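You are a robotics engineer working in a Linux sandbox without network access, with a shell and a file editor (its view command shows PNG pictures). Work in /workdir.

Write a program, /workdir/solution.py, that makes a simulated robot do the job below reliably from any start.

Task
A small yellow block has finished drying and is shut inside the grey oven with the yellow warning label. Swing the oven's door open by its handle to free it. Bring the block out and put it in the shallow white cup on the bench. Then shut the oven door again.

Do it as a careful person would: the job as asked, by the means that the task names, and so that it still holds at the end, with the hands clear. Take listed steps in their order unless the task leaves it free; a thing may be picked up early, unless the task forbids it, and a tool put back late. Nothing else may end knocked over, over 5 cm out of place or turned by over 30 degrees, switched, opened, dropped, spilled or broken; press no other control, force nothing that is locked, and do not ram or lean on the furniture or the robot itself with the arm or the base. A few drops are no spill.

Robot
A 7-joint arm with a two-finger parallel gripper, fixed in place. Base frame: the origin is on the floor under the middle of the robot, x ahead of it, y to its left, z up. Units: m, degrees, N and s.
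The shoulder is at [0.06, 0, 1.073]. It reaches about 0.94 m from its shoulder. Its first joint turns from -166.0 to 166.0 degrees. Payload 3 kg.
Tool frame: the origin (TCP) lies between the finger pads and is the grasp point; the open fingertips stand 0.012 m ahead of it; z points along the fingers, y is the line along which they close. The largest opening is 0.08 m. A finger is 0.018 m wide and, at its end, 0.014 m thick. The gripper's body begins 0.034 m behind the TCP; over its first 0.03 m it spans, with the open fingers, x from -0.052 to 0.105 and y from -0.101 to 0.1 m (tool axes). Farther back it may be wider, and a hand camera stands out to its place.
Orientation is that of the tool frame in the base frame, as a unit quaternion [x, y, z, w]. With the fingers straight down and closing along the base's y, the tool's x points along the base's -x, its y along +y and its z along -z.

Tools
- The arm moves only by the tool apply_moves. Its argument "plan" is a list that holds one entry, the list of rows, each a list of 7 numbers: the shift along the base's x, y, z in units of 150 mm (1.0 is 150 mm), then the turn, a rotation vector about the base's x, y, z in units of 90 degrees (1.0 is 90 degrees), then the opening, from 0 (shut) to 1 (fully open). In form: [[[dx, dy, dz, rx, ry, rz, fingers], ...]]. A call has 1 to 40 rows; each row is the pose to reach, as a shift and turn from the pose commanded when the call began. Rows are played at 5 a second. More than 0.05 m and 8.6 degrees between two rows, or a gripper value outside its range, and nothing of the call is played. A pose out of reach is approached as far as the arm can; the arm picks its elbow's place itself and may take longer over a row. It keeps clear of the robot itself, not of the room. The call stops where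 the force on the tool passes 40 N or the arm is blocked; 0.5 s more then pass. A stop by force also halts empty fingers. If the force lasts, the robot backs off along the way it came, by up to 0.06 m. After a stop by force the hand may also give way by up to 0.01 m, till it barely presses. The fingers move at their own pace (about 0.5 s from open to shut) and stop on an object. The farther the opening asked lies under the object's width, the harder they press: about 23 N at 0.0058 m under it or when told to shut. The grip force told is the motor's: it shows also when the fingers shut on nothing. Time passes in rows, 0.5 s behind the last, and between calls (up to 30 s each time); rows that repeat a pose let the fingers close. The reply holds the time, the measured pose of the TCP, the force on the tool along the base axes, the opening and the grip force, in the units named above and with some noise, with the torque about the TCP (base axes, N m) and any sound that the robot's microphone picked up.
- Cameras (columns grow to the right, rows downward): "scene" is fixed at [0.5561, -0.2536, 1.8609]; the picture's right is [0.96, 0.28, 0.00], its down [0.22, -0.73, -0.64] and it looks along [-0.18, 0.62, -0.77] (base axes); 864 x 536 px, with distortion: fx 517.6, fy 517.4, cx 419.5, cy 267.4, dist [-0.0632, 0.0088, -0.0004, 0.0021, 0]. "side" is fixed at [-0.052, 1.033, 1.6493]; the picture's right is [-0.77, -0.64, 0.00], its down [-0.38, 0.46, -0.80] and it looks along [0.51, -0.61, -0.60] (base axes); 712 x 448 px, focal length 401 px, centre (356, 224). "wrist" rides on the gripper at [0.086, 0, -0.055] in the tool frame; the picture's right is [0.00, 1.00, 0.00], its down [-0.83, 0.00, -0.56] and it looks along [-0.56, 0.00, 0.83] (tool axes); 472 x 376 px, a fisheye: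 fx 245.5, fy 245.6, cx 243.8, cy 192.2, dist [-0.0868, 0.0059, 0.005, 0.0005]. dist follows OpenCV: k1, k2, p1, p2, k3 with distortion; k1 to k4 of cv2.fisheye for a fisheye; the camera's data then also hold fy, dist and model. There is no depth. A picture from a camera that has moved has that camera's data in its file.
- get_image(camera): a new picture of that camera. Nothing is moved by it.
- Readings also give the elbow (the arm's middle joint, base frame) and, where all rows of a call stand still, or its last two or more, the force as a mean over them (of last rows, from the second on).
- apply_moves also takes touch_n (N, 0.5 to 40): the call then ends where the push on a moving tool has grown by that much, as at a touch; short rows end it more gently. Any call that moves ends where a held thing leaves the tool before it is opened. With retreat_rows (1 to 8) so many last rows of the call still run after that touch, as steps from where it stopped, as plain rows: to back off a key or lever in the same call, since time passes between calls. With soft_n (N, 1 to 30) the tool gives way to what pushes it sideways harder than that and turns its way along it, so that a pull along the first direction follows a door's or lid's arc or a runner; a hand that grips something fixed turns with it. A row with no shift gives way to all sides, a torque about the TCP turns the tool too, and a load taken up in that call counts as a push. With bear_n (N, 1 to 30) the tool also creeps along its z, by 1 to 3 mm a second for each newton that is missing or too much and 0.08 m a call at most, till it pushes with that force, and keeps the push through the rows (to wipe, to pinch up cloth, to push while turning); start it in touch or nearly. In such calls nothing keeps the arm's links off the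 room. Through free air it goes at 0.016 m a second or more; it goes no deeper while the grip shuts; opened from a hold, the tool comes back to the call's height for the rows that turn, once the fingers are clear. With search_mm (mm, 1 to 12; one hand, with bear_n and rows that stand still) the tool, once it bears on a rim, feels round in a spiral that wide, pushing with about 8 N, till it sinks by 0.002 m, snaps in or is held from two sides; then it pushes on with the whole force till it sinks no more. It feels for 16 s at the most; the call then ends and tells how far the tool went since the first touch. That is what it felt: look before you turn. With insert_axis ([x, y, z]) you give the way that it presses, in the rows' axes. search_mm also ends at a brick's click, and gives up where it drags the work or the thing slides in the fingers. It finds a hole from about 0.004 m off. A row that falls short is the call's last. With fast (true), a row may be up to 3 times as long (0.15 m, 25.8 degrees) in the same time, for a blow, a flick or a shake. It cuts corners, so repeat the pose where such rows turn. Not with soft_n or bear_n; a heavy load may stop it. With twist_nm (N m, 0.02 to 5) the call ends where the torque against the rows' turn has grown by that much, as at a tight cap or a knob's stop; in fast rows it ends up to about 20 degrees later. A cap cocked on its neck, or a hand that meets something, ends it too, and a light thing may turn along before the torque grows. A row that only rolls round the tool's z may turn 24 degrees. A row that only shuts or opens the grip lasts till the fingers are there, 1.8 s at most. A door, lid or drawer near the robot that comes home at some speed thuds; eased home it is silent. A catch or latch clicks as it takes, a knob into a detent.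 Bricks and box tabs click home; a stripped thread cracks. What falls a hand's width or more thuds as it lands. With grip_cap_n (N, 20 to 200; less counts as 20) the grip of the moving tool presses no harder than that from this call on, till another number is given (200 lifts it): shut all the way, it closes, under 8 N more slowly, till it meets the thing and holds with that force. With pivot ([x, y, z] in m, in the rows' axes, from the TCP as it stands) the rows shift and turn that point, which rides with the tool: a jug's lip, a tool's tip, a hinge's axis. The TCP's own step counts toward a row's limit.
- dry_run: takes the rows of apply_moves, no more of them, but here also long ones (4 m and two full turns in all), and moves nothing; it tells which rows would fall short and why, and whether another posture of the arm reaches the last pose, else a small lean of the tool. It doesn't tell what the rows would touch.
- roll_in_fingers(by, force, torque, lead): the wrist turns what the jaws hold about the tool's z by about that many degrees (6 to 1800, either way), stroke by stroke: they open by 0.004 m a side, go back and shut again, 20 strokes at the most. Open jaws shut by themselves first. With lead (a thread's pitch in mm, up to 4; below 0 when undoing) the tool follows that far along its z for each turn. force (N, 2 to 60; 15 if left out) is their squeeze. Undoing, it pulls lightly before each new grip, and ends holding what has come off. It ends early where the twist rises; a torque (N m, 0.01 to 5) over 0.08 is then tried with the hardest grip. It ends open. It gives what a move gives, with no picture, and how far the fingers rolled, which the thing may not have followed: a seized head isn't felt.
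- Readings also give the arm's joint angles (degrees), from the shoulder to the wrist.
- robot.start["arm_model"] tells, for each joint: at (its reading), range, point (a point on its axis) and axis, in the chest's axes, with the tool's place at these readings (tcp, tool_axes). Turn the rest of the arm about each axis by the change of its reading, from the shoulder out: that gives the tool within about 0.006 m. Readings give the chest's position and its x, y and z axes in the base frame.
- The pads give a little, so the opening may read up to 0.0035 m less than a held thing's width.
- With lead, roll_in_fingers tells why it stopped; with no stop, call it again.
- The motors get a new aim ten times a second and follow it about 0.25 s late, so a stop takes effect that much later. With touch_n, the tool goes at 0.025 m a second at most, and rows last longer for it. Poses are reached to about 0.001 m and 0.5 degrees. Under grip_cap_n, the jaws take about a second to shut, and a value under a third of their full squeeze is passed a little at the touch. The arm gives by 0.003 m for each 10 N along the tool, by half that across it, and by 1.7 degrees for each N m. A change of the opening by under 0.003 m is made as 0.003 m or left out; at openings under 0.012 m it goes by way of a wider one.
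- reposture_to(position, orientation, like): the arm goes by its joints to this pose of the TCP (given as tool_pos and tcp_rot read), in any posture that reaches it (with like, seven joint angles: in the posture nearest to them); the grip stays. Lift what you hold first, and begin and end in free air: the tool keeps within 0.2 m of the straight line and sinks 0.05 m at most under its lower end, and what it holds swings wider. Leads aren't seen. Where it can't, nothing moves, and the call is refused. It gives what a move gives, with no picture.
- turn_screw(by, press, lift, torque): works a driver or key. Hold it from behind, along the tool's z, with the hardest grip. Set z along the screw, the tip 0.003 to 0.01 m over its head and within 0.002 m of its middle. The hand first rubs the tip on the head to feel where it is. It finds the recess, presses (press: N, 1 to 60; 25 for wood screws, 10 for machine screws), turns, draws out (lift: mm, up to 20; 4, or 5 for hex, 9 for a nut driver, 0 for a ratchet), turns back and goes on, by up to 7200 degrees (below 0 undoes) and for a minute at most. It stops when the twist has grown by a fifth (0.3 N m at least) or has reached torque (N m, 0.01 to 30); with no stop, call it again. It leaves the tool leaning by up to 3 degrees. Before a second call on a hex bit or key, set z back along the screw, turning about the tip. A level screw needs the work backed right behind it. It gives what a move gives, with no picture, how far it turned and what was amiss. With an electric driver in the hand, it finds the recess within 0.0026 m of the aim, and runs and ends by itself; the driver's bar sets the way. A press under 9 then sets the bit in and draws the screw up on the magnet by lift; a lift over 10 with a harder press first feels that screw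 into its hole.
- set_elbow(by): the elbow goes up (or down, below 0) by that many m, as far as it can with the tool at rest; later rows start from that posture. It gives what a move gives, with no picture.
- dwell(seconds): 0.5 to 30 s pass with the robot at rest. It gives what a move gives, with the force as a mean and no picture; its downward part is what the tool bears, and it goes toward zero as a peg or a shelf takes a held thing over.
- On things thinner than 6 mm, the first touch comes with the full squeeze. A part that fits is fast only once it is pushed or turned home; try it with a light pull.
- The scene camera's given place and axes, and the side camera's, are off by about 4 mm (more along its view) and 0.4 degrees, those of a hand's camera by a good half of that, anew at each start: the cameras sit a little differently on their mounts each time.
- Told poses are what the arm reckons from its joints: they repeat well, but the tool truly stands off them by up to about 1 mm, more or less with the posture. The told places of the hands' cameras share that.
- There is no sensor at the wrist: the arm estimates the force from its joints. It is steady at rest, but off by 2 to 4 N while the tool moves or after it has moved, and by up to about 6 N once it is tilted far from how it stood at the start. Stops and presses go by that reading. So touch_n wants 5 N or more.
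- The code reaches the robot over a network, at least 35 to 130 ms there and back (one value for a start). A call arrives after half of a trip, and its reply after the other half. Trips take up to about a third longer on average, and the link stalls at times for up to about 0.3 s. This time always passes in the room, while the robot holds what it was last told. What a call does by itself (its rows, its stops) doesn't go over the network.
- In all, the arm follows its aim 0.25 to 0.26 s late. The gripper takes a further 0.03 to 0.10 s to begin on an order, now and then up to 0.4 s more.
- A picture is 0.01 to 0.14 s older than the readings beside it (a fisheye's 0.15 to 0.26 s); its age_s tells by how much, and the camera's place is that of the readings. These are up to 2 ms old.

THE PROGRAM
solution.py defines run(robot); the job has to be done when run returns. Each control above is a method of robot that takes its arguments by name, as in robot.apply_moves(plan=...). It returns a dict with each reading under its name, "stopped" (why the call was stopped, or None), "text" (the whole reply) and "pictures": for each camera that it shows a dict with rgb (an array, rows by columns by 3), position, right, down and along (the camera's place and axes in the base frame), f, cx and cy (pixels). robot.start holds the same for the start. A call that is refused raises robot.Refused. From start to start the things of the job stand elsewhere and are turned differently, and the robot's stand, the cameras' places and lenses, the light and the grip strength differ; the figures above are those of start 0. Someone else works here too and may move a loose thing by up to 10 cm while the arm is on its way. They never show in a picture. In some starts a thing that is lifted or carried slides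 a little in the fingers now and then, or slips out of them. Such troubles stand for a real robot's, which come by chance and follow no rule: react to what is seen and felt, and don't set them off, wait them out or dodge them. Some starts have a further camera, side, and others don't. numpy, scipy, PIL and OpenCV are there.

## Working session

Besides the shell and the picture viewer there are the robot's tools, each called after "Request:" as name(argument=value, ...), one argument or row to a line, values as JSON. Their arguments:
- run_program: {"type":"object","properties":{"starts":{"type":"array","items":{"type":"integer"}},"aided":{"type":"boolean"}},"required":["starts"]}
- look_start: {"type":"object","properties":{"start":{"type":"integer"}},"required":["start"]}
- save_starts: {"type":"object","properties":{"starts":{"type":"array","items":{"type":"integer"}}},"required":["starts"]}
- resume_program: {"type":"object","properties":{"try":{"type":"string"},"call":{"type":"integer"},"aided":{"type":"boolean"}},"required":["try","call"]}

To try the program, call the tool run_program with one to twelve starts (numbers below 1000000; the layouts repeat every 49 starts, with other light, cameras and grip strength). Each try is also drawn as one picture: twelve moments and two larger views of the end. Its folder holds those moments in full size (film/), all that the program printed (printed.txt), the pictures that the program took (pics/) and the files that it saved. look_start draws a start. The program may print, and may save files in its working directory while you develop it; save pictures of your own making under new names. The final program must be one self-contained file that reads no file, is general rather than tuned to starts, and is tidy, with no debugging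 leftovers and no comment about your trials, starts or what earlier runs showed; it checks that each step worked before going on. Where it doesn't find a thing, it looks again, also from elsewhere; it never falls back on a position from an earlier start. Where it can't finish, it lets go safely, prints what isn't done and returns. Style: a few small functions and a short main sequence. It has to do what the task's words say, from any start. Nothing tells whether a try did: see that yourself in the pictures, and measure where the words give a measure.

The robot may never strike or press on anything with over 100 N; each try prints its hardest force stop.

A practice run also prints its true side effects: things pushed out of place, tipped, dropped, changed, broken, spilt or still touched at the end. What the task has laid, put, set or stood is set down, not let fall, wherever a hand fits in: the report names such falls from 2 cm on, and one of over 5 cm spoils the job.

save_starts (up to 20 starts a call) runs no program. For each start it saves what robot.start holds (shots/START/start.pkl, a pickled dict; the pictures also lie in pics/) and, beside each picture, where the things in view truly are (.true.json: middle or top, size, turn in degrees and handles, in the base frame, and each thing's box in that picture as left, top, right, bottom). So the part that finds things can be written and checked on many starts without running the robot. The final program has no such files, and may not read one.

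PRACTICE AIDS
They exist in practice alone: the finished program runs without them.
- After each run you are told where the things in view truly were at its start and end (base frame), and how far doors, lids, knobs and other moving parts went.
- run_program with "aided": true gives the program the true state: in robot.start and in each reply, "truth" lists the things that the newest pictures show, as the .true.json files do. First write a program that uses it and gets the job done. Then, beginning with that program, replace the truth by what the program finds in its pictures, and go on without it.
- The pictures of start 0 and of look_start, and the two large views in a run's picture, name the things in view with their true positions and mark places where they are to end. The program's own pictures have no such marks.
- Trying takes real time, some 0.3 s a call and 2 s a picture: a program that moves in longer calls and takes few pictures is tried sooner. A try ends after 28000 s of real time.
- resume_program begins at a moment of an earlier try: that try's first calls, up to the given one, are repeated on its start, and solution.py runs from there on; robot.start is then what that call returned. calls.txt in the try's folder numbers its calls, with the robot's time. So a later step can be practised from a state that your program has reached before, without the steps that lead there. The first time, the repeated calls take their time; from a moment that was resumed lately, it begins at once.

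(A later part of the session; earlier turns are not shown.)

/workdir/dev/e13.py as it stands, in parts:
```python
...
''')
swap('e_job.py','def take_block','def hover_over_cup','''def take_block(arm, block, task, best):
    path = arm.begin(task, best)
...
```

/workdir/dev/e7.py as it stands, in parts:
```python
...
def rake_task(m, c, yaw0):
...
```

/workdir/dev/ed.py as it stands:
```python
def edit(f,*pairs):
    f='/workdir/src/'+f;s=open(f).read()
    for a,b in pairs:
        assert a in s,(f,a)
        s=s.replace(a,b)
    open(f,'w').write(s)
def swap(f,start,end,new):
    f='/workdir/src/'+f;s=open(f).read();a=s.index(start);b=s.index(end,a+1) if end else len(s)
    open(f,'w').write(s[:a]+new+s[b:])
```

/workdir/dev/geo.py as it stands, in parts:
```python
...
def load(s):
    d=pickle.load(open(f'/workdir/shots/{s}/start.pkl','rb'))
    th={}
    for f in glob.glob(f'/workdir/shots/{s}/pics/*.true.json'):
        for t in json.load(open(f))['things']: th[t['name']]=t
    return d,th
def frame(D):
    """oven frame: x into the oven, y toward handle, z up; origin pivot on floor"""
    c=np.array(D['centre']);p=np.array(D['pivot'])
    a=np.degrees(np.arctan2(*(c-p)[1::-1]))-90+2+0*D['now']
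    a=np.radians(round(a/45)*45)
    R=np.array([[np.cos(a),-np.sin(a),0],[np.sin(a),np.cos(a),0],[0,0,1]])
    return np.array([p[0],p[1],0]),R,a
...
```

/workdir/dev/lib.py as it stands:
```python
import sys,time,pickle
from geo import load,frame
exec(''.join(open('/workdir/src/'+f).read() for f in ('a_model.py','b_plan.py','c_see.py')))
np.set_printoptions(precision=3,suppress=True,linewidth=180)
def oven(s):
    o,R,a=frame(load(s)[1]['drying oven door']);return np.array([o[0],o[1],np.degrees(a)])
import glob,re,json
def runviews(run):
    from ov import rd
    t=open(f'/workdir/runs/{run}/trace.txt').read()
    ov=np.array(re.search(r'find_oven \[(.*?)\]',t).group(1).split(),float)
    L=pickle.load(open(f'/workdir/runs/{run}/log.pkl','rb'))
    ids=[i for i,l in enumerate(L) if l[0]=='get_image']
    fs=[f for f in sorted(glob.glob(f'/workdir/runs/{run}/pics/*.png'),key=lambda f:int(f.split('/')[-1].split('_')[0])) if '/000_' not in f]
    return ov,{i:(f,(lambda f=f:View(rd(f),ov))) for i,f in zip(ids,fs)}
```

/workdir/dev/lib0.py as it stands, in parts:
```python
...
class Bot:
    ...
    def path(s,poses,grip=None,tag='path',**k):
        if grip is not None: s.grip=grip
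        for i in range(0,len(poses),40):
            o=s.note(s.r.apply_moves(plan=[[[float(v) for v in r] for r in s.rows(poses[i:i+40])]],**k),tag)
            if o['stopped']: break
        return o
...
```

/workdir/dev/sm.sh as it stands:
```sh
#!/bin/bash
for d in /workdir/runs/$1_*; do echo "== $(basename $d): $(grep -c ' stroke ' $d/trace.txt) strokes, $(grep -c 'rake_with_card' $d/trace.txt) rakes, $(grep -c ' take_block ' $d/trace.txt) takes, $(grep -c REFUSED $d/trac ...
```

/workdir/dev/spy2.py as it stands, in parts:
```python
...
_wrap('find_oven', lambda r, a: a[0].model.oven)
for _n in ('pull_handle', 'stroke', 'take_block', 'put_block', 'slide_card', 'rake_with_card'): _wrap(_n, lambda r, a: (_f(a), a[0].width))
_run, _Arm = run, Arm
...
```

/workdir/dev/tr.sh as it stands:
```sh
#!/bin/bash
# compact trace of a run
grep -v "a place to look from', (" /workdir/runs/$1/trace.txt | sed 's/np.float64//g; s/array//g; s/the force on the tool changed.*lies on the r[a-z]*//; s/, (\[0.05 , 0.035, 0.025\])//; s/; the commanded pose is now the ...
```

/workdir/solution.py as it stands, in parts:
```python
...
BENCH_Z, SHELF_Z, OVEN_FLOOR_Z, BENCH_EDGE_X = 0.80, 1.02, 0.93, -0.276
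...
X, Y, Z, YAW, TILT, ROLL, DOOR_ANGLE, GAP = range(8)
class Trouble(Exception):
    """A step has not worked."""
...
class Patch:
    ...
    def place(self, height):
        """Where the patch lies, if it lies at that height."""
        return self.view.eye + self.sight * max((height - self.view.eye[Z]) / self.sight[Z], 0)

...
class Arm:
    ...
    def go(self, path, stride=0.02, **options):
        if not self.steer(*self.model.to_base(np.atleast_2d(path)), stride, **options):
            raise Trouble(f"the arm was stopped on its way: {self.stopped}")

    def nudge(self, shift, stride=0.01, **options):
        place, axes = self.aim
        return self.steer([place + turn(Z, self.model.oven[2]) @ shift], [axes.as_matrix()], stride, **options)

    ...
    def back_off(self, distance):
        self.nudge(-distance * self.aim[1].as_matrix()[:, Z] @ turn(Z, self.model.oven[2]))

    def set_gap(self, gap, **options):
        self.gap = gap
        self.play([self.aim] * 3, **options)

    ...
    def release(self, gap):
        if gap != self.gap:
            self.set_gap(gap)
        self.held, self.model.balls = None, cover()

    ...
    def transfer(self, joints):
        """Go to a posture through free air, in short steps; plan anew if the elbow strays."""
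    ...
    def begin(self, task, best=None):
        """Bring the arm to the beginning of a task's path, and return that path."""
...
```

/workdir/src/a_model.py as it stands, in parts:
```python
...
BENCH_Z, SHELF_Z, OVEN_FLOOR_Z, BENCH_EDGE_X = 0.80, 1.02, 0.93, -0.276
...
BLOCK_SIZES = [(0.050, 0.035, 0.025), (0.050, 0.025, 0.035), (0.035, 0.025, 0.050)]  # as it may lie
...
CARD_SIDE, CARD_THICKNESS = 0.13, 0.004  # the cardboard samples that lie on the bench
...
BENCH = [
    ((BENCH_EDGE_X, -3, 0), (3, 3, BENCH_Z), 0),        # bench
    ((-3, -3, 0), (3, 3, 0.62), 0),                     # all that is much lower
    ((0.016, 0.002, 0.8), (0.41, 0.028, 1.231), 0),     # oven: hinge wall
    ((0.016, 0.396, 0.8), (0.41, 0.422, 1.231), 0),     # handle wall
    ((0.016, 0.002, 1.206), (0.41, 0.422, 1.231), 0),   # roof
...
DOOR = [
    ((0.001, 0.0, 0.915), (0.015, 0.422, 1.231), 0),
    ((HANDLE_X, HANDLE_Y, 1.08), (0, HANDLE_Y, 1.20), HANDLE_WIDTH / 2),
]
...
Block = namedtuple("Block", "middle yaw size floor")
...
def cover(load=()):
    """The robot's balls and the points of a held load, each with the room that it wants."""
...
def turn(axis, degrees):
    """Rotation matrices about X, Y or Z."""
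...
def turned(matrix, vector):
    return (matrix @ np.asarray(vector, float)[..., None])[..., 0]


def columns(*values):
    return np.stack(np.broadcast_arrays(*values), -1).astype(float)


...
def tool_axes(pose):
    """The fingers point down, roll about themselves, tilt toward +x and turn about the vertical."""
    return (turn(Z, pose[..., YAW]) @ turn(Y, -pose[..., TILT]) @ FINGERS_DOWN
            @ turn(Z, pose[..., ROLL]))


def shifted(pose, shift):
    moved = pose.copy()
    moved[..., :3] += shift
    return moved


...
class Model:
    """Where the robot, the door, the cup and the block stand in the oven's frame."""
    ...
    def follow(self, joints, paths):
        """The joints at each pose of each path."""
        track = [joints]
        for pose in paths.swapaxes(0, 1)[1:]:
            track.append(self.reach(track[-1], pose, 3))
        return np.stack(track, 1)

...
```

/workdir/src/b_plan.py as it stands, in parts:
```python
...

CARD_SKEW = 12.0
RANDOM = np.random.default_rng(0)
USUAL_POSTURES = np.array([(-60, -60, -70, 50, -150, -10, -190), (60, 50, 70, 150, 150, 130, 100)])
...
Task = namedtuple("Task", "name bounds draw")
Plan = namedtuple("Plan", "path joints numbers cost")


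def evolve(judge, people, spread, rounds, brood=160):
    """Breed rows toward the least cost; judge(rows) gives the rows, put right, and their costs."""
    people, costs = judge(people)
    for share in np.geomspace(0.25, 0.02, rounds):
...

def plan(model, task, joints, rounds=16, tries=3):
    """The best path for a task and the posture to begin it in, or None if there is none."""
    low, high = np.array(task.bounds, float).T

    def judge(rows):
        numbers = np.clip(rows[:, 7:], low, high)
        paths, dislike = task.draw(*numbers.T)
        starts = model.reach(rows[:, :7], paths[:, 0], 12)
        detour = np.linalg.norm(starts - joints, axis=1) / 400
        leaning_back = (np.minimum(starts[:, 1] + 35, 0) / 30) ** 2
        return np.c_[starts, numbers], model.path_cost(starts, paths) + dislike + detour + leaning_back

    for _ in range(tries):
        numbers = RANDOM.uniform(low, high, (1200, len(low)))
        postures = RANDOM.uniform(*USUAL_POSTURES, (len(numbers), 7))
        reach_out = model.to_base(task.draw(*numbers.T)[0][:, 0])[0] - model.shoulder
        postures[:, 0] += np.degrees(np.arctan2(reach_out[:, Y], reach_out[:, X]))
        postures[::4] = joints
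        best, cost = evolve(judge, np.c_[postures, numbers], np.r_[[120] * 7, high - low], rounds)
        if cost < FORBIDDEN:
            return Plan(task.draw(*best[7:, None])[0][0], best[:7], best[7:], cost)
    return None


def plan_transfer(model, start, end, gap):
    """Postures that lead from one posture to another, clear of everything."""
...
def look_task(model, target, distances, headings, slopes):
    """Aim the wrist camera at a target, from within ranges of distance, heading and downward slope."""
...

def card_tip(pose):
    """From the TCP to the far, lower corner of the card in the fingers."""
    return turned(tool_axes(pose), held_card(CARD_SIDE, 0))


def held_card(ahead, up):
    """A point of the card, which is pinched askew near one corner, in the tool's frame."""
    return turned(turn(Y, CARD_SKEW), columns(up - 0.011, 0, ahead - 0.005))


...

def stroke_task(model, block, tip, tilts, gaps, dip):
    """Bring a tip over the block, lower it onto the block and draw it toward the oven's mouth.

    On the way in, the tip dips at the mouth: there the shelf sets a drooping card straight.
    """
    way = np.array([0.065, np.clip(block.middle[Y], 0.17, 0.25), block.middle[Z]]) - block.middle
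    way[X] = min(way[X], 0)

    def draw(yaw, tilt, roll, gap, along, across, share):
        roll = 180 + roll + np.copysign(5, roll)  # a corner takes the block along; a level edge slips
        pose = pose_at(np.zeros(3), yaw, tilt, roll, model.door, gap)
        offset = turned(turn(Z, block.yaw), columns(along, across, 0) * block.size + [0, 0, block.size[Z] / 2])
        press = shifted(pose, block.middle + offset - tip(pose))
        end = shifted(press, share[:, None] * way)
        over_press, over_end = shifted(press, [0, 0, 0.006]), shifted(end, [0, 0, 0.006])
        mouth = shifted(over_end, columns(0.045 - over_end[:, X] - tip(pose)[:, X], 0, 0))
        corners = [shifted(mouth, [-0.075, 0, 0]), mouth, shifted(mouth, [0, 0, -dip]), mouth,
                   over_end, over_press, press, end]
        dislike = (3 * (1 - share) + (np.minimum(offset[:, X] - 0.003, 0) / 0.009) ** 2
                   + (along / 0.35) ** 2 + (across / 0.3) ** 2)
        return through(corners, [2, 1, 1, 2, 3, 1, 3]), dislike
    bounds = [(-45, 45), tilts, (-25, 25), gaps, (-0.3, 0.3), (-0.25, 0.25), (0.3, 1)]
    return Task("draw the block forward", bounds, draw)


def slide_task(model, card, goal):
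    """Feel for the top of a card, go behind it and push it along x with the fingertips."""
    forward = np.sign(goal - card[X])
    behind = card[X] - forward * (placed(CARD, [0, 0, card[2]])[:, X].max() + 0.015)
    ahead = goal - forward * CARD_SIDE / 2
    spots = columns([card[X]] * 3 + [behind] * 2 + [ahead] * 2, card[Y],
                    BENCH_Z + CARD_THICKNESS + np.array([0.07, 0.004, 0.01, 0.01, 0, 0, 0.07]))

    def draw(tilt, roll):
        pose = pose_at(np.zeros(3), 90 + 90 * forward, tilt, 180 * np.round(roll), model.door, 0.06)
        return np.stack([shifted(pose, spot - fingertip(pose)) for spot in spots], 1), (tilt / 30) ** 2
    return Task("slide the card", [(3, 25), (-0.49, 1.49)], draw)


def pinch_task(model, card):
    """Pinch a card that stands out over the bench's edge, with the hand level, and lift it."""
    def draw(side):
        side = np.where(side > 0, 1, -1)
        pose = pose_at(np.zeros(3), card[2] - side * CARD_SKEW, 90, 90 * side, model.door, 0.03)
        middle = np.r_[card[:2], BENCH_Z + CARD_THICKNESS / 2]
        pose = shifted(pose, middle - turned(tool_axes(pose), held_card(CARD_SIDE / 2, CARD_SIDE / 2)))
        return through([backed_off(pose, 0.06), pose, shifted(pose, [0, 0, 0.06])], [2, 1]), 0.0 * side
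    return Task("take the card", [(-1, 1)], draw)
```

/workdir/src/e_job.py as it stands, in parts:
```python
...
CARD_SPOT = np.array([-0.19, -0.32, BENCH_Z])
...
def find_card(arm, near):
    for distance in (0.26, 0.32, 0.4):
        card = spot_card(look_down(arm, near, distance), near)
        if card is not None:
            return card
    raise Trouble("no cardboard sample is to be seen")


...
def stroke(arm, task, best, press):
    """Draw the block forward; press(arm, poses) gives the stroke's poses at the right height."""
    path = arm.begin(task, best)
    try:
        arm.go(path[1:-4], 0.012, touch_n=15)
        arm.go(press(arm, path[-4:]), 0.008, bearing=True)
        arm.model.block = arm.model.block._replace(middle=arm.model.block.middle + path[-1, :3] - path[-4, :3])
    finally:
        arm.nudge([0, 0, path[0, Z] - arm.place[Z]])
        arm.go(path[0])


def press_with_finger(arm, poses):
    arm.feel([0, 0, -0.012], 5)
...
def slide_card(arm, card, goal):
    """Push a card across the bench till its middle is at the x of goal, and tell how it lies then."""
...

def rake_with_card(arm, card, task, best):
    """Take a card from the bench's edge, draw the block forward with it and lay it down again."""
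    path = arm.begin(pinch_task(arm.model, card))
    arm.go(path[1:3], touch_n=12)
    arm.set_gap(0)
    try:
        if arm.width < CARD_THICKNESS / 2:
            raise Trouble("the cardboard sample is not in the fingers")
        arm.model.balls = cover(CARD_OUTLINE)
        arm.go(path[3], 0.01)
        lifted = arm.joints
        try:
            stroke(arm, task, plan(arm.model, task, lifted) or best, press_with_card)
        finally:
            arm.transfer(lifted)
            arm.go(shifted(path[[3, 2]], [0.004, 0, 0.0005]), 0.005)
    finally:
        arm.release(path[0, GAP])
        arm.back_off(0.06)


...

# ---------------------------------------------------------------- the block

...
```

```bash
cd /workdir; cat > dev/c24.py <<'EOF'
import pickle,sys,glob
# how long things are held, per carry
for run in sorted(glob.glob('/workdir/runs/02[0-9]_*')+glob.glob('/workdir/runs/03[0-9]_*')):
    if len(sys.argv)>1 and not any(a in run for a in sys.argv[1:]): continue
    try: L=pickle.load(open(run+'/log.pkl','rb'))
    except Exception: continue
    out=[];t0=None
    for i,(n,k,o,_) in enumerate(L):
        if 'gripper_width' not in o: continue
        w=o['gripper_width'];g=k['plan'][0][-1][6] if n=='apply_moves' else None
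        if t0 is None and g==0 and (0.002<w<0.005 or w>0.02): t0=o['time'];kind='card' if w<0.01 else 'block'
        elif t0 is not None:
            if 'left the tool' in str(o.get('stopped')): out.append(f'{kind} LOST@{o["time"]-t0:.0f}');t0=None
            elif g: out.append(f'{kind} {o["time"]-t0:.0f}');t0=None
    print(run.split('/')[-1],out)
EOF
python dev/c24.py
```

```text
020_start2 []
020_start8 ['block 26', 'block LOST@8', 'block 63']
021_start2 ['block 22', 'block 23']
021_start37 ['card 53', 'block 81', 'block 19']
021_start6 ['block 24', 'block LOST@4', 'block LOST@9', 'block 20']
022_start6 []
023_start2 []
024_start60 ['card LOST@43', 'block 20']
024_start73 ['block 21', 'block 19']
024_start74 ['card 63', 'card 49', 'block 20', 'block 22']
024_start78 ['card 58', 'block 21', 'block 24']
024_start81 ['card 52', 'block 18', 'block 19']
024_start88 ['block LOST@8', 'block 27']
025_start103 ['card 73', 'card 16', 'card 16', 'card 16', 'card 16', 'card 16', 'card 16', 'card 16', 'card 16', 'card 16']
025_start109 ['card 60', 'block 21', 'block 20']
025_start61 ['card 69', 'block 21', 'block 20']
025_start62 ['block 21', 'block 19']
025_start68 ['card 60', 'block 20', 'block 21']
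025_start83 ['block LOST@2', 'block 20', 'block 26']
025_start89 []
025_start99 ['card 61', 'card 63', 'card LOST@48']
026_start89 []
027_start83 []
028_start99 []
029_start103 ['card 63', 'card LOST@57']
029_start83 ['block 20', 'block 22']
029_start89 ['block 19', 'block 24']
029_start99 ['card LOST@46', 'block 22']
```

```bash
cd /workdir; python - <<'EOF'
import pickle
L=pickle.load(open('runs/029_start103/log.pkl','rb'))
for i in range(72,99):
    n,k,o,c=L[i]
    print(i,n,round(o['time']-L[i-1][2]['time'],1),'cpu',round(c-L[i-1][3],1))
EOF
```

```text
72 apply_moves 2.9 cpu 0.0
73 apply_moves 1.4 cpu 0.0
74 apply_moves 1.8 cpu 0.0
75 reposture_to 6.2 cpu 4.7
76 reposture_to 1.5 cpu 0.0
77 reposture_to 1.7 cpu 0.0
78 reposture_to 2.2 cpu 0.0
79 reposture_to 1.7 cpu 0.0
80 reposture_to 2.2 cpu 0.0
81 reposture_to 1.5 cpu 0.0
82 reposture_to 1.5 cpu 0.0
83 apply_moves 14.3 cpu 0.0
84 apply_moves 3.4 cpu 0.0
85 apply_moves 1.0 cpu 0.0
86 apply_moves 2.6 cpu 0.0
87 reposture_to 3.8 cpu 2.2
88 reposture_to 1.7 cpu 0.0
89 reposture_to 1.6 cpu 0.0
90 reposture_to 1.6 cpu 0.0
91 reposture_to 1.6 cpu 0.0
92 reposture_to 1.5 cpu 0.0
93 reposture_to 1.7 cpu 0.0
94 reposture_to 1.5 cpu 0.0
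95 reposture_to 1.6 cpu 0.0
96 apply_moves 3.4 cpu 0.0
97 apply_moves 1.3 cpu 0.0
98 apply_moves 2.0 cpu 0.0
```

```bash
cd /workdir/dev; cp -r ../src src_029; cat > /tmp/e.py <<'EOF'
from ed import *
edit('b_plan.py',('CARD_SKEW = 12.0\n',''),
('''Plan = namedtuple("Plan", "path joints numbers cost")
''','''Plan = namedtuple("Plan", "path joints numbers cost")

# A card is pinched near a corner: so far from its rear and its lower edge, and turned up by skew.
Pinch = namedtuple("Pinch", "depth inset skew")
PINCHES = [Pinch(0.022, 0.022, 4), Pinch(0.013, 0.016, 9), Pinch(0.005, 0.011, 12)]  # safest first
'''))
swap('b_plan.py','def card_tip','def stroke_task','''def held_card(pinch, ahead, up):
    """A point of the pinched card in the tool's frame."""
    return turned(turn(Y, pinch.skew), columns(up - pinch.inset, 0, ahead - pinch.depth))


def card_outline(pinch):
    """Points round the pinched card, without its lowest 5 mm, which are meant to touch."""
    return [held_card(pinch, ahead, max(up, 0.005))
            for ahead, up in itertools.product(np.linspace(0, CARD_SIDE, 5), repeat=2)
            if {ahead, up} & {0, CARD_SIDE}]


''')
edit('b_plan.py',('[2, 1, 1, 2, 3, 1, 3]','[2, 1, 1, 2, 5, 1, 5]'),
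('def slide_task','''def rake_task(model, block, pinch):
    """A stroke with the far, lower corner of a card."""
    def tip(pose):
        return turned(tool_axes(pose), held_card(pinch, CARD_SIDE, 0))
    return stroke_task(model, block, tip, (55, 86 - pinch.skew), (CARD_THICKNESS,) * 2, block.size[Z] + 0.007)


def slide_task'''))
EOF
PYTHONPATH=. python /tmp/e.py
cat > c16.py <<'EOF'
from lib import *
B=pickle.load(open('blocks.pkl','rb'))
part=int(sys.argv[1])
for s in (29,1,11,12,37,32,5,19,25)[part::2]:
    s0=s if s in B else s+49
    d=load(s)[0];m=Model(np.array([.06,0,1.073]));m.oven=oven(s);m.bench_boxes,m.door_boxes=BENCH,DOOR;m.door=100.
    b=Block(np.array(B[s0][0]),B[s0][1],np.array(BLOCK_SIZES[0]),SHELF_Z);m.block=b;q=np.array(d['joint angles'])
    print(s,b.middle[:2])
    for p in PINCHES:
        m.balls=cover(card_outline(p))
        c=plan(m,rake_task(m,b,p),q,rounds=24,tries=2)
        print('   ',p[0],c and (round(c.cost,1),c.numbers,c.joints.round()),flush=True)
EOF
(OMP_NUM_THREADS=1 python c16.py 0 > /tmp/a0.txt 2>&1 &  OMP_NUM_THREADS=1 python c16.py 1 > /tmp/a1.txt 2>&1; wait); cat /tmp/a0.txt /tmp/a1.txt | sed 's/np.float64//g; s/array//g'
```

```text
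29 [0.202 0.078]
    0.022 ((1.2), ([-35.397,  81.106,  11.971,   0.004,   0.024,  -0.042,   1.   ]), ([  -6.,   11.,  -23.,  122., -108.,   53.,  -27.]))
    0.013 ((1.2), ([-34.152,  76.012,  11.82 ,   0.004,   0.027,  -0.041,   1.   ]), ([  -7.,    9.,  -22.,  122., -105.,   49.,  -31.]))
    0.005 ((1.1), ([-33.851,  72.49 ,  11.311,   0.004,   0.028,  -0.041,   1.   ]), ([  -7.,    8.,  -22.,  122., -101.,   46.,  -34.]))
11 [0.145 0.361]
    0.022 ((1.3), ([31.798, 81.981, -6.676,  0.004,  0.018,  0.037,  1.   ]), ([ 52.,  18., -41., 116., 147.,  40.,  24.]))
    0.013 ((1.1), ([30.73 , 77.   , -5.386,  0.004,  0.008,  0.042,  1.   ]), ([ 58.,  18., -47., 116., 143.,  35.,  31.]))
    0.005 ((1.0), ([30.529, 74.   , -2.399,  0.004,  0.004,  0.045,  1.   ]), ([ 54.,  16., -42., 116., 140.,  31.,  34.]))
37 [0.231 0.244]
    0.022 ((3.7), ([ 23.964,  81.195, -12.48 ,   0.004,  -0.065,  -0.059,   0.829]), ([ 75.,  28., -74., 123., 148.,  47.,  30.]))
    0.013 ((2.4), ([-5.751, 75.904, 12.807,  0.004, -0.006, -0.023,  1.   ]), ([ -23.,   11.,   39.,  120., -138.,   34.,  -21.]))
    0.005 ((1.8), ([-6.431, 72.586, -9.961,  0.004,  0.029, -0.011,  1.   ]), ([ -14.,    9.,   29.,  120., -134.,   30.,  -55.]))
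5 [0.247 0.14 ]
    0.022 ((10.3), ([-11.337,  79.501,  18.989,   0.004,  -0.223,  -0.217,   0.609]), ([ -95.,  -61.,  102.,  127.,   13.,  -27., -105.]))
    0.013 ((6.8), ([-9.156, 76.666, -9.63 ,  0.004, -0.177, -0.166,  0.776]), ([   4.,   11.,   14.,  119., -130.,   37.,  -54.]))
    0.005 ((3.6), ([-10.634,  71.779, -15.733,   0.004,  -0.057,  -0.06 ,   0.81 ]), ([  53.,   12.,  -38.,  118., -121.,   26.,  -61.]))
25 [0.246 0.335]
    0.022 None
    0.013 None
    0.005 ((7.8), ([21.978, 73.307, -7.911,  0.004, -0.25 , -0.123,  0.567]), ([ 89.,  74., -92., 127., 151.,  59.,  78.]))
1 [0.189 0.061]
    0.022 ((1.4), ([-31.438,  81.655,   6.031,   0.004,  -0.005,   0.052,   1.   ]), ([  51.,   20.,  -31.,  112., -101.,   50.,  -35.]))
    0.013 ((1.2), ([-30.438,  76.534,   6.014,   0.004,  -0.005,   0.047,   1.   ]), ([  34.,   16.,  -12.,  113., -101.,   51.,  -40.]))
    0.005 ((1.2), ([-29.638,  72.927,   4.889,   0.004,   0.001,   0.049,   1.   ]), ([ 35.,  15., -13., 113., -98.,  48., -44.]))
12 [0.255 0.274]
    0.022 ((2.8), ([-2.386, 80.896, 13.302,  0.004,  0.014, -0.039,  0.87 ]), ([  -4.,    5.,   25.,  127., -141.,   39.,  -12.]))
    0.013 ((2.2), ([ -0.695,  75.964, -12.05 ,   0.004,   0.027,  -0.027,   1.   ]), ([ -11.,    4.,   31.,  127., -140.,   32.,  -49.]))
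    0.005 ((1.8), ([ -1.301,  72.167, -14.305,   0.004,   0.036,  -0.011,   1.   ]), ([ -11.,    3.,   29.,  127., -135.,   28.,  -55.]))
32 [0.264 0.322]
    0.022 ((6.0), ([ 30.31 ,  80.991, -12.951,   0.004,  -0.186,  -0.085,   0.57 ]), ([ 94.,  44., -88., 131., 152.,  56.,  43.]))
    0.013 ((4.1), ([27.818, 76.382, -7.951,  0.004, -0.091, -0.051,  0.663]), ([ 87.,  14., -76., 127., 147.,  35.,  25.]))
    0.005 ((3.0), ([26.638, 72.864, -4.436,  0.004, -0.013, -0.029,  0.807]), ([ 52.,   4., -39., 126., 146.,  26.,  20.]))
19 [0.254 0.158]
    0.022 None
    0.013 ((7.8), ([-9.125, 76.963, -7.94 ,  0.004, -0.242, -0.082,  0.667]), ([ -25.,   11.,   39.,  121., -137.,   37.,  -51.]))
    0.005 ((4.4), ([ -8.819,  72.427, -13.567,   0.004,  -0.106,  -0.047,   0.789]), ([ -14.,    8.,   27.,  121., -133.,   30.,  -59.]))
```

```bash
cd /workdir/dev; cat > /tmp/e.py <<'EOF'
from ed import *
edit('b_plan.py',
('def plan(model, task, joints, rounds=16, tries=3):\n    """The best path for a task and the posture to begin it in, or None if there is none."""',
 'def plan(model, task, joints, rounds=16, tries=3, nearness=1):\n    """The best path for a task and a posture near joints to begin it in, or None if there is none."""'),
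('detour = np.linalg.norm','detour = nearness * np.linalg.norm'),
('''        corners = [shifted(mouth, [-0.075, 0, 0]), mouth, shifted(mouth, [0, 0, -dip]), mouth,
                   over_end, over_press, press, end]
''','''        corners = [shifted(mouth, [-0.075, 0, dip / 3]), shifted(mouth, [0, 0, dip / 3]),
                   shifted(mouth, [0, 0, -dip]), mouth, over_end, over_press, press, end]
'''),
('def pinch_task(model, card):','def pinch_task(model, card, pinch):'),
('side * CARD_SKEW','side * pinch.skew'),
('held_card(CARD_SIDE / 2, CARD_SIDE / 2)','held_card(pinch, CARD_SIDE / 2, CARD_SIDE / 2)'))
EOF
PYTHONPATH=. python /tmp/e.py
cat > c25.py <<'EOF'
from lib import *
B=pickle.load(open('blocks.pkl','rb'))
part=int(sys.argv[1])
def steps(c): return sum(int(np.abs(b-a).max()/35)+1 for a,b in zip(c,c[1:]))
for s in (29,1,11,12,37,32,5,19,25)[part::2]:
    s0=s if s in B else s+49
    d=load(s)[0];m=Model(np.array([.06,0,1.073]));m.oven=oven(s);m.bench_boxes,m.door_boxes=BENCH,DOOR;m.door=100.
    b=Block(np.array(B[s0][0]),B[s0][1],np.array(BLOCK_SIZES[0]),SHELF_Z);m.block=b;q=np.array(d['joint angles'])
    q=plan(m,look_task(m,np.array([-.19,-.32,.82]),(.26,.46),(-90,90),(55,90)),q).joints
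    p=PINCHES[0 if s in (29,1,11,12,37) else 2]
    card=np.array([-.255,-.32,0])
    for mode in (0,1):
        m.balls=cover()
        if mode: q=plan(m,pinch_task(m,card,p),q).joints
        m.balls=cover(card_outline(p))
        c=plan(m,rake_task(m,b,p),q,rounds=24,tries=2,nearness=1+2*mode)
        m.balls=cover()
        k=plan(m,pinch_task(m,card,p._replace(skew=p.skew-4)),c.joints if mode else q,nearness=1+3*mode)
        lifted=m.follow(k.joints[None],k.path[None])[0,-1]
        m.balls=cover(card_outline(p));t=time.time()
        try: w=plan_transfer(m,lifted,c.joints,0.004)
        except Trouble: w=None
        print(s,mode,'stroke %.1f'%c.cost,c.joints.round(),'pinch %.1f'%k.cost,lifted.round(),w and steps(w),'%.1fs'%(time.time()-t),flush=True)
EOF
(OMP_NUM_THREADS=1 python c25.py 0 > /tmp/a0.txt 2>&1 &  OMP_NUM_THREADS=1 python c25.py 1 > /tmp/a1.txt 2>&1; wait); cat /tmp/a0.txt /tmp/a1.txt | sed 's/np.float64//g; s/array//g'
```

```text
29 0 stroke 1.5 [ -40.    8.   11.  124. -114.   54.  -28.] pinch 0.4 [-94.  47. -13. 105. 122.  83. -61.] 9 2.5s
29 1 stroke 2.8 [ -48.   12.   23.  119. -107.   64.  -32.] pinch 2.4 [-131.   51.   29.  103.  102.   61.  -68.] 8 2.2s
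11 0 stroke 1.0 [ 44.  15. -33. 115. 145.  38.  23.] pinch 0.4 [-70.  35.  26. 134. 130.  70.  91.] 6 2.2s
11 1 stroke 1.9 [  6.  14.   7. 113. 143.  33.  39.] pinch 1.2 [-57.  32.  14. 135. 133.  75.  95.] 5 2.1s
37 0 stroke 3.6 [ 79.  33. -79. 123. 148.  50.  36.] pinch 0.3 [-97.  53.  49. 119. 109.  49.  93.] 7 2.1s
37 1 stroke 4.9 [ 55.  13. -51. 120. 146.  39.  19.] pinch 1.5 [-28.  49. -30. 111. 136.  89. -57.] 6 2.2s
5 0 stroke 3.6 [  51.   11.  -36.  117. -119.   26.  -64.] pinch 0.4 [-76.  38.  25. 127. 130.  67. -86.] 9 2.0s
5 1 stroke 4.9 [  88.   50.  -78.  129.   10.  -21. -156.] pinch 2.3 [  86.  -47. -136.  125.  123.   56.  -94.] 7 2.2s
25 0 stroke 7.7 [ 89.  73. -93. 127. 149.  59.  79.] pinch 0.4 [-57.  42.   1. 113. 129.  73. -70.] 8 4.3s
25 1 stroke 9.2 [-93. -40.  96. 124. 143.  44.  59.] pinch 1.5 [-99.  52.  48. 120.  97.  51. 101.] 4 1.9s
1 0 stroke 1.5 [  46.   18.  -24.  111. -102.   53.  -37.] pinch 0.3 [-87.  43.  39. 127. 120.  60.  91.] 8 2.5s
1 1 stroke 3.0 [-98. -38. 109. 111. -84.  31. -35.] pinch 2.3 [-105.   64.   57.  114.   98.   39.  -85.] 7 2.3s
12 0 stroke 2.8 [  -6.    4.   26.  126. -140.   38.  -13.] pinch 0.4 [-69.  38.  11. 122. 117.  74. -75.] 9 2.2s
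12 1 stroke 3.7 [-93. -13. 102. 128. 148.  41.  19.] pinch 1.3 [-106.   50.   52.  132.  110.   52.   87.] 5 2.3s
32 0 stroke 3.1 [-79. -35.  89. 130. 144.  38.  47.] pinch 0.4 [-72.  36.  13. 126. 124.  73. -79.] 6 2.2s
32 1 stroke 4.0 [ 41.   3. -28. 125. 142.  25.  20.] pinch 1.6 [-38.  37. -20. 128. 135.  86. -70.] 7 2.1s
19 0 stroke 4.4 [ -15.    7.   27.  121. -131.   29.  -60.] pinch 0.4 [-78.  42.  25. 119. 124.  64. -82.] 9 2.0s
19 1 stroke 6.0 [ -16.    8.   28.  121. -132.   29.  -61.] pinch 2.7 [-100.   54.   48.  117.  115.   48.  -90.] 9 2.2s
```

```bash
cd /workdir/dev; cat > /tmp/e.py <<'EOF'
from ed import *
edit('b_plan.py',
('def plan(model, task, joints, rounds=16, tries=3, nearness=1):\n    """The best path for a task and a posture near joints to begin it in, or None if there is none."""',
'def plan(model, task, joints, rounds=16, tries=3):\n    """The best path for a task and the posture to begin it in, or None if there is none."""'),
('detour = nearness * np.linalg.norm','detour = np.linalg.norm'))
edit('e_job.py',
('''        arm.go(path[1:-4], 0.012, touch_n=15)
        arm.go(press(arm, path[-4:]), 0.008, bearing=True)
        arm.model.block = arm.model.block._replace(middle=arm.model.block.middle + path[-1, :3] - path[-4, :3])
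''','''        arm.go(path[1:8], 0.012)
        arm.go(path[8:12], 0.012, touch_n=15)
        arm.go(press(arm, path[12:]), 0.008, bearing=True)
        arm.model.block = arm.model.block._replace(middle=arm.model.block.middle + path[-1, :3] - path[12, :3])
'''),
('''        arm.nudge([0, 0, path[0, Z] - arm.place[Z]])
        arm.go(path[0])


def press_with_finger''','''        arm.nudge([0, 0, path[4, Z] - arm.place[Z]])
        arm.go(path[[4, 0]])


def press_with_finger'''))
swap('e_job.py','def rake_with_card','# ---------------------------------------------------------------- the block','''def plan_rake(arm, block):
    """The pinch, the task and the plan of a stroke with a card; a safer pinch reaches less far."""
    options = []
    for pinch in PINCHES:
        arm.model.balls = cover(card_outline(pinch))
        task = rake_task(arm.model, block, pinch)
        best = plan(arm.model, task, arm.joints, rounds=24, tries=2)
        if best:
            options.append((best.cost - 200 * pinch.depth, pinch, task, best))
    arm.model.balls = cover()
    if not options:
        raise Trouble("the block lies out of reach")
    return min(options, key=lambda option: option[0])[1:]


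def rake_with_card(arm, card, pinch, task, best):
    """Take a card from the bench's edge, draw the block forward with it and lay it down again."""
    path = arm.begin(pinch_task(arm.model, card, pinch._replace(skew=pinch.skew - CARD_DROOP)))
    arm.go(path[1:3], touch_n=12)
    arm.set_gap(0)
    try:
        if arm.width < CARD_THICKNESS / 2:
            raise Trouble("the cardboard sample is not in the fingers")
        arm.model.balls = cover(card_outline(pinch))
        arm.go(path[3], 0.01)
        lifted = arm.joints
        try:
            stroke(arm, task, best, press_with_card)
        finally:
            arm.transfer(lifted)
            path[:, YAW] -= 1.5 * CARD_DROOP * np.sign(path[:, ROLL])  # the stroke has turned the card up
            arm.go(shifted(path[[3, 2]], [0.004, 0, 0.0005]), 0.008)
    finally:
        arm.release(path[0, GAP])
        arm.back_off(0.06)


def rake(arm, block):
    """Reach a block beyond the fingers with a cardboard sample, which is then put back."""
    home = find_card(arm, CARD_SPOT)
    pinch, task, best = plan_rake(arm, block)
    try:
        rake_with_card(arm, slide_card(arm, home, BENCH_EDGE_X + 0.024), pinch, task, best)
    finally:
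        slide_card(arm, find_card(arm, home), home[X])


''')
edit('b_plan.py',('''  # safest first
''','''
CARD_DROOP = 4  # the card is taken with so much less skew, which the shelf then makes up
'''))
EOF
PYTHONPATH=. python /tmp/e.py; cd ..; sed -i "s/('pull_handle', 'stroke'/('pull_handle', 'stroke'/" dev/spy2.py; cat src/*.py dev/spy2.py > solution.py; python -c "import solution"; rm -f trace.txt
```

```text
(no output)
```

Request:
run_program(
  starts=[99,103,60],
)

```text
start 99: the program ran to its end; ended at 940 s after 447 calls; force stops 0; side effects: none; picture: runs/030_start99/film.png
truly, at the start (base frame, m): drying oven door middle [0.869, 0.152, 1.073], turned to 0.0 degrees (shut 0.0, open 110.0); glue cup top [0.802, 0.45, 0.804], turned 108.0 degrees
truly, at the end (base frame, m): 
truly, parts that move: drying oven door turns from 0 (shut) to 110 (open) degrees: 0 at the start, 0 to 104.8 on the way, 104.8 at the end; small made-up carton front flap turns from 0 (shut) to 150 (open) degrees: 100 at the start, 100 to 100 on the way, 100 at the end; drying oven power switch turns from -12 (shut) to 12 (open) degrees: -12 at the start, -12 to -12 on the way, -12 at the end; small made-up carton right flap turns from 0 (shut) to 150 (open) degrees: 100 at the start, 100 to 100 on the way, 100 at the end; sample balance side door slides from 0 (shut) to 108 (open) mm: 0 at the start, 0 to 0 on the way, 0 at the end; sample balance tare button slides from 0 (shut) to 2 (open) mm: -0 at the start, -0 to -0 on the way, -0 at the end; drying oven wall switch turns from -12 (shut) to 12 (open) degrees: 12 at the start, 12 to 12 on the way, 12 at the end; sample clamp lever turns from 0 (shut) to 80 (open) degrees: 0 at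 the start, 0 to 0 on the way, 0 at the end
Trouble with the block: the arm was stopped on its way: stopped in row 9: the held thing left the tool; the commanded pose is now the measured one
The block has slipped from the fingers.
Trouble with the block: the arm was stopped on its way: the held thing left the tool; the commanded pose is now the measured one
The block has slipped from the fingers.
Trouble with the block: the arm was stopped on its way: stopped in row 10: the held thing left the tool; the commanded pose is now the measured one
The block has slipped from the fingers.
Not done: put the block into the cup, shut the door (the block has not been seen in the cup).

start 103: the program ran to its end; ended at 516 s after 265 calls; force stops 0; side effects: none; picture: runs/030_start103/film.png
truly, at the start (base frame, m): drying oven door middle [0.869, 0.202, 1.073], turned to 0.0 degrees (shut 0.0, open 110.0); glue cup top [0.648, 0.496, 0.804], turned -154.0 degrees
truly, at the end (base frame, m): drying oven door middle [0.869, 0.202, 1.073], turned to -0.0 degrees (shut 0.0, open 110.0); glue block middle [0.652, 0.495, 0.816], turned -13.0 degrees; glue cup top [0.648, 0.495, 0.804], turned -154.0 degrees; small made-up carton front flap middle [1.094, 0.24, 1.554], turned to 100.0 degrees (shut 0.0, open 150.0); small made-up carton middle [1.168, 0.24, 1.47], turned -90.0 degrees
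truly, parts that move: drying oven door turns from 0 (shut) to 110 (open) degrees: 0 at the start, 0 to 105.4 on the way, -0 at the end; small made-up carton front flap turns from 0 (shut) to 150 (open) degrees: 100 at the start, 100 to 100 on the way, 100 at the end; drying oven power switch turns from -12 (shut) to 12 (open) degrees: -12 at the start, -12 to -12 on the way, -12 at the end; sample balance side door slides from 0 (shut) to 108 (open) mm: 0 at the start, 0 to 0 on the way, 0 at the end; sample balance tare button slides from 0 (shut) to 2 (open) mm: -0 at the start, -0 to -0 on the way, -0 at the end; pressure gauge needle turns from 0 (shut) to 270 (open) degrees: -0 at the start, -0 to -0 on the way, -0 at the end; sample clamp lever turns from 0 (shut) to 80 (open) degrees: 0 at the start, 0 to 0 on the way, 0 at the end; sample clamp ring slides from 0 (shut) to 42 (open) mm: 0 at the start, 0 to 0 on the way, 0 at the end
Not done: shut the door (the door stays at 2 degrees).

start 60: the program ran to its end; ended at 406 s after 192 calls; force stops 0; side effects: none; picture: runs/030_start60/film.png
truly, at the start (base frame, m): drying oven door middle [0.869, 0.202, 1.073], turned to 0.0 degrees (shut 0.0, open 110.0); glue cup top [0.74, 0.425, 0.804], turned -79.0 degrees
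truly, at the end (base frame, m): drying oven door middle [0.869, 0.202, 1.073], turned to 0.0 degrees (shut 0.0, open 110.0); glue block middle [0.739, 0.42, 0.816], turned 64.0 degrees; glue cup top [0.741, 0.425, 0.804], turned -79.0 degrees; small made-up carton front flap middle [1.094, 0.24, 1.554], turned to 100.0 degrees (shut 0.0, open 150.0); small made-up carton middle [1.168, 0.24, 1.47], turned -90.0 degrees; drying oven power switch middle [0.873, 0.35, 0.864], turned to -12.0 degrees (shut -12.0, open 12.0)
truly, parts that move: drying oven door turns from 0 (shut) to 110 (open) degrees: 0 at the start, 0 to 104.7 on the way, 0 at the end; small made-up carton front flap turns from 0 (shut) to 150 (open) degrees: 100 at the start, 100 to 100 on the way, 100 at the end; drying oven power switch turns from -12 (shut) to 12 (open) degrees: -12 at the start, -12 to -12 on the way, -12 at the end; sample balance side door slides from 0 (shut) to 108 (open) mm: 0 at the start, 0 to 0 on the way, 0 at the end; sample balance tare button slides from 0 (shut) to 2 (open) mm: -0 at the start, -0 to -0 on the way, -0 at the end; sample clamp lever turns from 0 (shut) to 80 (open) degrees: 0 at the start, 0 to 0 on the way, 0 at the end; sample clamp ring slides from 0 (shut) to 42 (open) mm: 0 at the start, 0 to 0 on the way, 0 at the end; pressure gauge needle turns from 0 (shut) to 270 (open) degrees: -0 at the start, -0 to -0 on the way, -0 at the end
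The block lies in the cup and the oven is shut.
```

```bash
cd /workdir; python dev/c24.py 030_; dev/tr.sh 030_start99 175 | sed -n 4,200p | grep -v "STOP.*apply_moves [568] " | head -120
```

```text
030_start103 ['card 54', 'block 21', 'block 20']
030_start60 ['card 49', 'block 21', 'block 21']
030_start99 ['card 54', 'card 53', 'block 21', 'block 20', 'block LOST@3', 'block 21', 'block LOST@9', 'block 19', 'block 20', 'block 20', 'block 20', 'block 20', 'block LOST@4', 'block 18']
12 spot_cup [-0.058  0.51   0.845] 0.1s
12 plan ('swing the door', ((1.0), [105.0, 1.178, 48.825, 41.326, 44.79, 11.931, 7.01, -3.606], [64, 25, -46, 91, 15, 24, 5])) 3.4s
29 pull_handle ('Fmax 6', 0.04) 5.3s
34 spot_door ((105.2), (([ -0.001,  -0.003, 104.474]), (0.05690113925783568)), 'believed 105.0') 0.1s
40 spot_block (([0.193, 0.057, 1.032]), 95) 0.1s
44 spot_block (([0.193, 0.057, 1.032]), 95) 0.1s
44 plan ('draw the block forward', None) 4.0s
55 spot_card [-0.174 -0.32  -0.155] 0.1s
55 plan ('draw the block forward', ((1.3), [-31.944, 81.963, 2.994, 0.004, 0.003, -0.053, 1.0], [-11, 21, 40, 112, -113, 69, -45])) 4.1s
55 plan ('draw the block forward', ((1.2), [-31.584, 76.749, 3.887, 0.004, 0.012, -0.049, 1.0], [-18, 22, 47, 112, -110, 67, -47])) 4.5s
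55 plan ('draw the block forward', ((1.1), [-30.945, 73.248, 3.189, 0.004, 0.005, -0.048, 1.0], [-17, 20, 46, 113, -106, 63, -50])) 4.4s
55 plan ('slide the card', ((2.8), [25.0, -0.069], [-84, 65, 63, 95, -63, 39, -2])) 1.2s
68 spot_card [-0.255 -0.321  0.203] 0.1s
68 slide_card ('Fmax 4', 0.08) 5.2s
68 plan ('take the card', ((0.5), [0.048], [-108, 67, 50, 116, 92, 45, -86])) 0.7s
91 stroke ('Fmax 5', 0.0035) 2.3s
101 rake_with_card ('Fmax 3', 0.0304) 7.4s
106 spot_card [-0.249 -0.324 -1.336] 0.1s
106 plan ('slide the card', ((2.0), [5.56, 0.655], [-80, 56, 61, 92, -53, 71, -6])) 1.4s
122 spot_card [-0.174 -0.32  -0.177] 0.1s
122 slide_card ('Fmax 3', 0.08) 6.1s
128 spot_block (([0.22 , 0.051, 1.032]), 86) 0.1s
128 plan ('draw the block forward', None) 3.5s
133 spot_card [-0.173 -0.323  0.073] 0.1s
133 plan ('draw the block forward', ((2.3), [-28.691, 81.931, 4.311, 0.004, 0.125, 0.012, 1.0], [-24, 24, 53, 115, -119, 69, -44])) 4.6s
133 plan ('draw the block forward', ((1.7), [-28.413, 76.756, 3.581, 0.004, 0.095, -0.018, 1.0], [-26, 23, 55, 115, -114, 66, -48])) 4.8s
133 plan ('draw the block forward', ((1.4), [-28.752, 73.278, 1.077, 0.004, 0.043, -0.024, 1.0], [-22, 20, 51, 115, -109, 62, -51])) 4.8s
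133 plan ('slide the card', ((3.0), [25.0, 0.329], [-84, 66, 64, 94, -64, 40, -2])) 1.5s
146 spot_card [-0.255 -0.322  0.281] 0.1s
146 slide_card ('Fmax 3', 0.08) 6.6s
146 plan ('take the card', ((0.5), [0.817], [-107, 65, 49, 116, 93, 46, -85])) 0.9s
169 stroke ('Fmax 4', 0.0035) 2.5s
179 rake_with_card ('Fmax 3', 0.0304) 8.1s
186 spot_card [-0.251 -0.321  3.957] 0.1s
186 plan ('slide the card', ((2.1), [5.068, 1.311], [-82, 56, 63, 93, -55, 71, -5])) 1.3s
202 spot_card [-0.174 -0.325 -0.282] 0.1s
202 slide_card ('Fmax 3', 0.08) 5.6s
207 spot_block (([0.062, 0.167, 1.032]), 85) 0.1s
207 plan ('take the block', ((3.8), [-0.679, -0.103, 38.516, -0.334, 42.543, 0.748, 0.004], [-21, 32, 38, 86, -48, 36, 43])) 1.5s
217 take_block ('Fmax 4', 0.0496) 2.1s
217 plan ('set the block down', ((1.2), [-0.137, 0.336, 26.642, -3.643], [-16, 40, 37, 106, -64, 13, 41])) 1.3s
224 put_block ('Fmax 3', 0.0586) 3.7s
229 spot_cup [-0.058  0.513  0.845] 0.1s
229 spot_block (([-0.137,  0.336,  0.812]), 117) 0.1s
229 plan ('take the block', ((0.4), [0.083, 0.221, 0.0, 0.652, 90.0, 0.122, 0.005], [10, 40, 17, 82, -12, 59, 92])) 1.8s
239 take_block ('Fmax 3', 0.0342) 2.3s
239 plan ('set the block down', None) 1.2s
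239 plan ('set the block down', ((0.8), [-0.137, 0.337, 116.046, 1.58], [12, 40, 14, 82, -9, 59, 91])) 1.1s
246 put_block ('Fmax 4', 0.0432) 4.5s
251 spot_cup [-0.057  0.511  0.845] 0.1s
251 spot_block (([-0.134,  0.336,  0.812]), 115) 0.2s
251 plan ('take the block', ((0.3), [-2.428, 0.273, 0.0, -0.24, 90.0, -0.418, 0.005], [15, 40, 10, 82, -7, 59, 91])) 1.8s
  STOP 261 apply_moves None stopped in row 9: the held thing left the tool [-2.3, 0.0, -0.6] 0.0
261 take_block TROUBLE the arm was stopped on its way: stopped in row 9: the held thing left the tool
266 spot_cup [-0.058  0.513  0.845] 0.0s
266 spot_block (([-0.199,  0.309,  0.812]), 131) 0.1s
266 plan ('take the block', ((0.3), [2.008, 0.082, 0.0, 0.138, 90.0, 0.243, 0.005], [12, 27, 12, 102, -7, 51, 76])) 1.6s
276 take_block ('Fmax 3', 0.0342) 2.0s
276 plan ('set the block down', None) 1.2s
276 plan ('set the block down', ((0.8), [-0.137, 0.184, -60.113, 1.655], [5, 31, 6, 97, -6, 52, 75])) 1.1s
283 put_block ('Fmax 3', 0.0432) 4.3s
288 spot_cup None 0.1s
288 spot_block (([-0.135,  0.183,  0.812]), 119) 0.1s
288 plan ('take the block', ((0.3), [-2.06, 0.072, 0.0, -0.203, 90.0, -0.018, 0.005], [7, 31, 5, 96, -3, 53, 73])) 1.8s
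298 take_block ('Fmax 2', 0.0342) 2.0s
298 plan ('set the block down', None) 1.2s
298 plan ('set the block down', ((0.8), [-0.131, 0.176, -59.78, 1.651], [8, 32, 2, 96, -4, 52, 72])) 1.1s
  STOP 299 reposture_to None the held thing left the tool [-0.2, -0.3, -0.2] 0.0
299 put_block TROUBLE the arm was stopped on its way: the held thing left the tool
304 spot_cup None 0.1s
304 spot_block (([-0.152,  0.278,  0.812]), 125) 0.1s
304 plan ('take the block', ((0.3), [-2.407, 0.155, 0.0, 0.376, 90.0, 0.069, 0.005], [14, 33, 6, 93, -4, 54, 75])) 2.1s
314 take_block ('Fmax 2', 0.0342) 2.5s
314 plan ('set the block down', None) 1.3s
314 plan ('set the block down', ((0.8), [-0.137, 0.253, -55.663, 1.597], [14, 34, 3, 92, -4, 54, 75])) 1.2s
321 put_block ('Fmax 2', 0.0432) 4.6s
326 spot_cup None 0.1s
326 spot_block (([-0.136,  0.252,  0.812]), 124) 0.1s
326 plan ('take the block', ((0.3), [2.065, 0.101, 0.0, -0.011, 90.0, 0.61, 0.005], [14, 34, 2, 91, -2, 55, 73])) 2.0s
336 take_block ('Fmax 3', 0.0342) 2.3s
336 plan ('set the block down', None) 1.3s
336 plan ('set the block down', ((0.8), [-0.136, 0.25, -57.279, -1.572], [14, 34, 2, 91, 1, 55, 73])) 1.3s
343 put_block ('Fmax 2', 0.0432) 4.9s
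348 spot_cup None 0.1s
348 spot_block (([-0.135,  0.251,  0.812]), 122) 0.1s
348 plan ('take the block', ((0.3), [2.191, 0.093, 0.0, -0.249, 90.0, -0.232, 0.005], [16, 34, 0, 91, 0, 55, 74])) 1.9s
358 take_block ('Fmax 2', 0.0342) 2.4s
358 plan ('set the block down', None) 1.3s
358 plan ('set the block down', ((0.8), [-0.132, 0.248, -56.712, 1.482], [17, 34, -1, 91, -1, 54, 73])) 1.3s
365 put_block ('Fmax 2', 0.0432) 4.8s
370 spot_cup None 0.1s
370 spot_block (([-0.131,  0.248,  0.812]), 124) 0.1s
370 plan ('take the block', ((0.3), [-0.416, 0.088, 0.0, 1.451, 90.0, -0.077, 0.005], [17, 34, -2, 90, 1, 55, 71])) 2.0s
380 take_block ('Fmax 3', 0.0342) 2.4s
380 plan ('set the block down', None) 1.2s
380 plan ('set the block down', ((0.8), [-0.136, 0.262, 124.019, 1.649], [17, 35, -1, 90, 3, 55, 71])) 1.1s
388 put_block ('Fmax 2', 0.0432) 4.4s
393 spot_cup None 0.1s
393 spot_block (([-0.134,  0.259,  0.812]), 124) 0.1s
393 plan ('take the block', ((0.3), [-2.335, 0.085, 0.0, -0.29, 90.0, 0.189, 0.005], [19, 34, -3, 90, 2, 55, 72])) 2.1s
403 take_block ('Fmax 3', 0.0342) 2.3s
403 plan ('set the block down', None) 1.3s
403 plan ('set the block down', ((0.8), [-0.13, 0.252, -55.245, 1.569], [19, 35, -4, 90, 1, 54, 71])) 1.3s
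410 put_block ('Fmax 2', 0.0432) 4.9s
415 spot_cup None 0.0s
415 spot_block (([-0.131,  0.252,  0.812]), 125) 0.1s
415 plan ('take the block', ((0.3), [2.486, 0.189, 0.0, 0.205, 90.0, -0.031, 0.005], [20, 35, -4, 90, 3, 56, 69])) 1.4s
  STOP 425 apply_moves None stopped in row 10: the held thing left the tool [-0.2, 0.7, -0.4] 0.0
425 take_block TROUBLE the arm was stopped on its way: stopped in row 10: the held thing left the tool
430 spot_cup None 0.0s
430 spot_block (([-0.127,  0.253,  0.812]), 128) 0.1s
430 plan ('take the block', ((0.3), [-2.233, 0.109, 0.0, -0.478, 90.0, -0.26, 0.005], [18, 35, -3, 89, 2, 56, 66])) 1.5s
440 take_block ('Fmax 3', 0.0342) 1.7s
440 plan ('set the block down', None) 0.9s
440 plan ('set the block down', ((0.8), [-0.136, 0.275, -50.764, -1.516], [20, 36, -2, 89, 3, 56, 67])) 0.9s
447 put_block ('Fmax 3', 0.0432) 3.5s
cpu 228 calls 448
```

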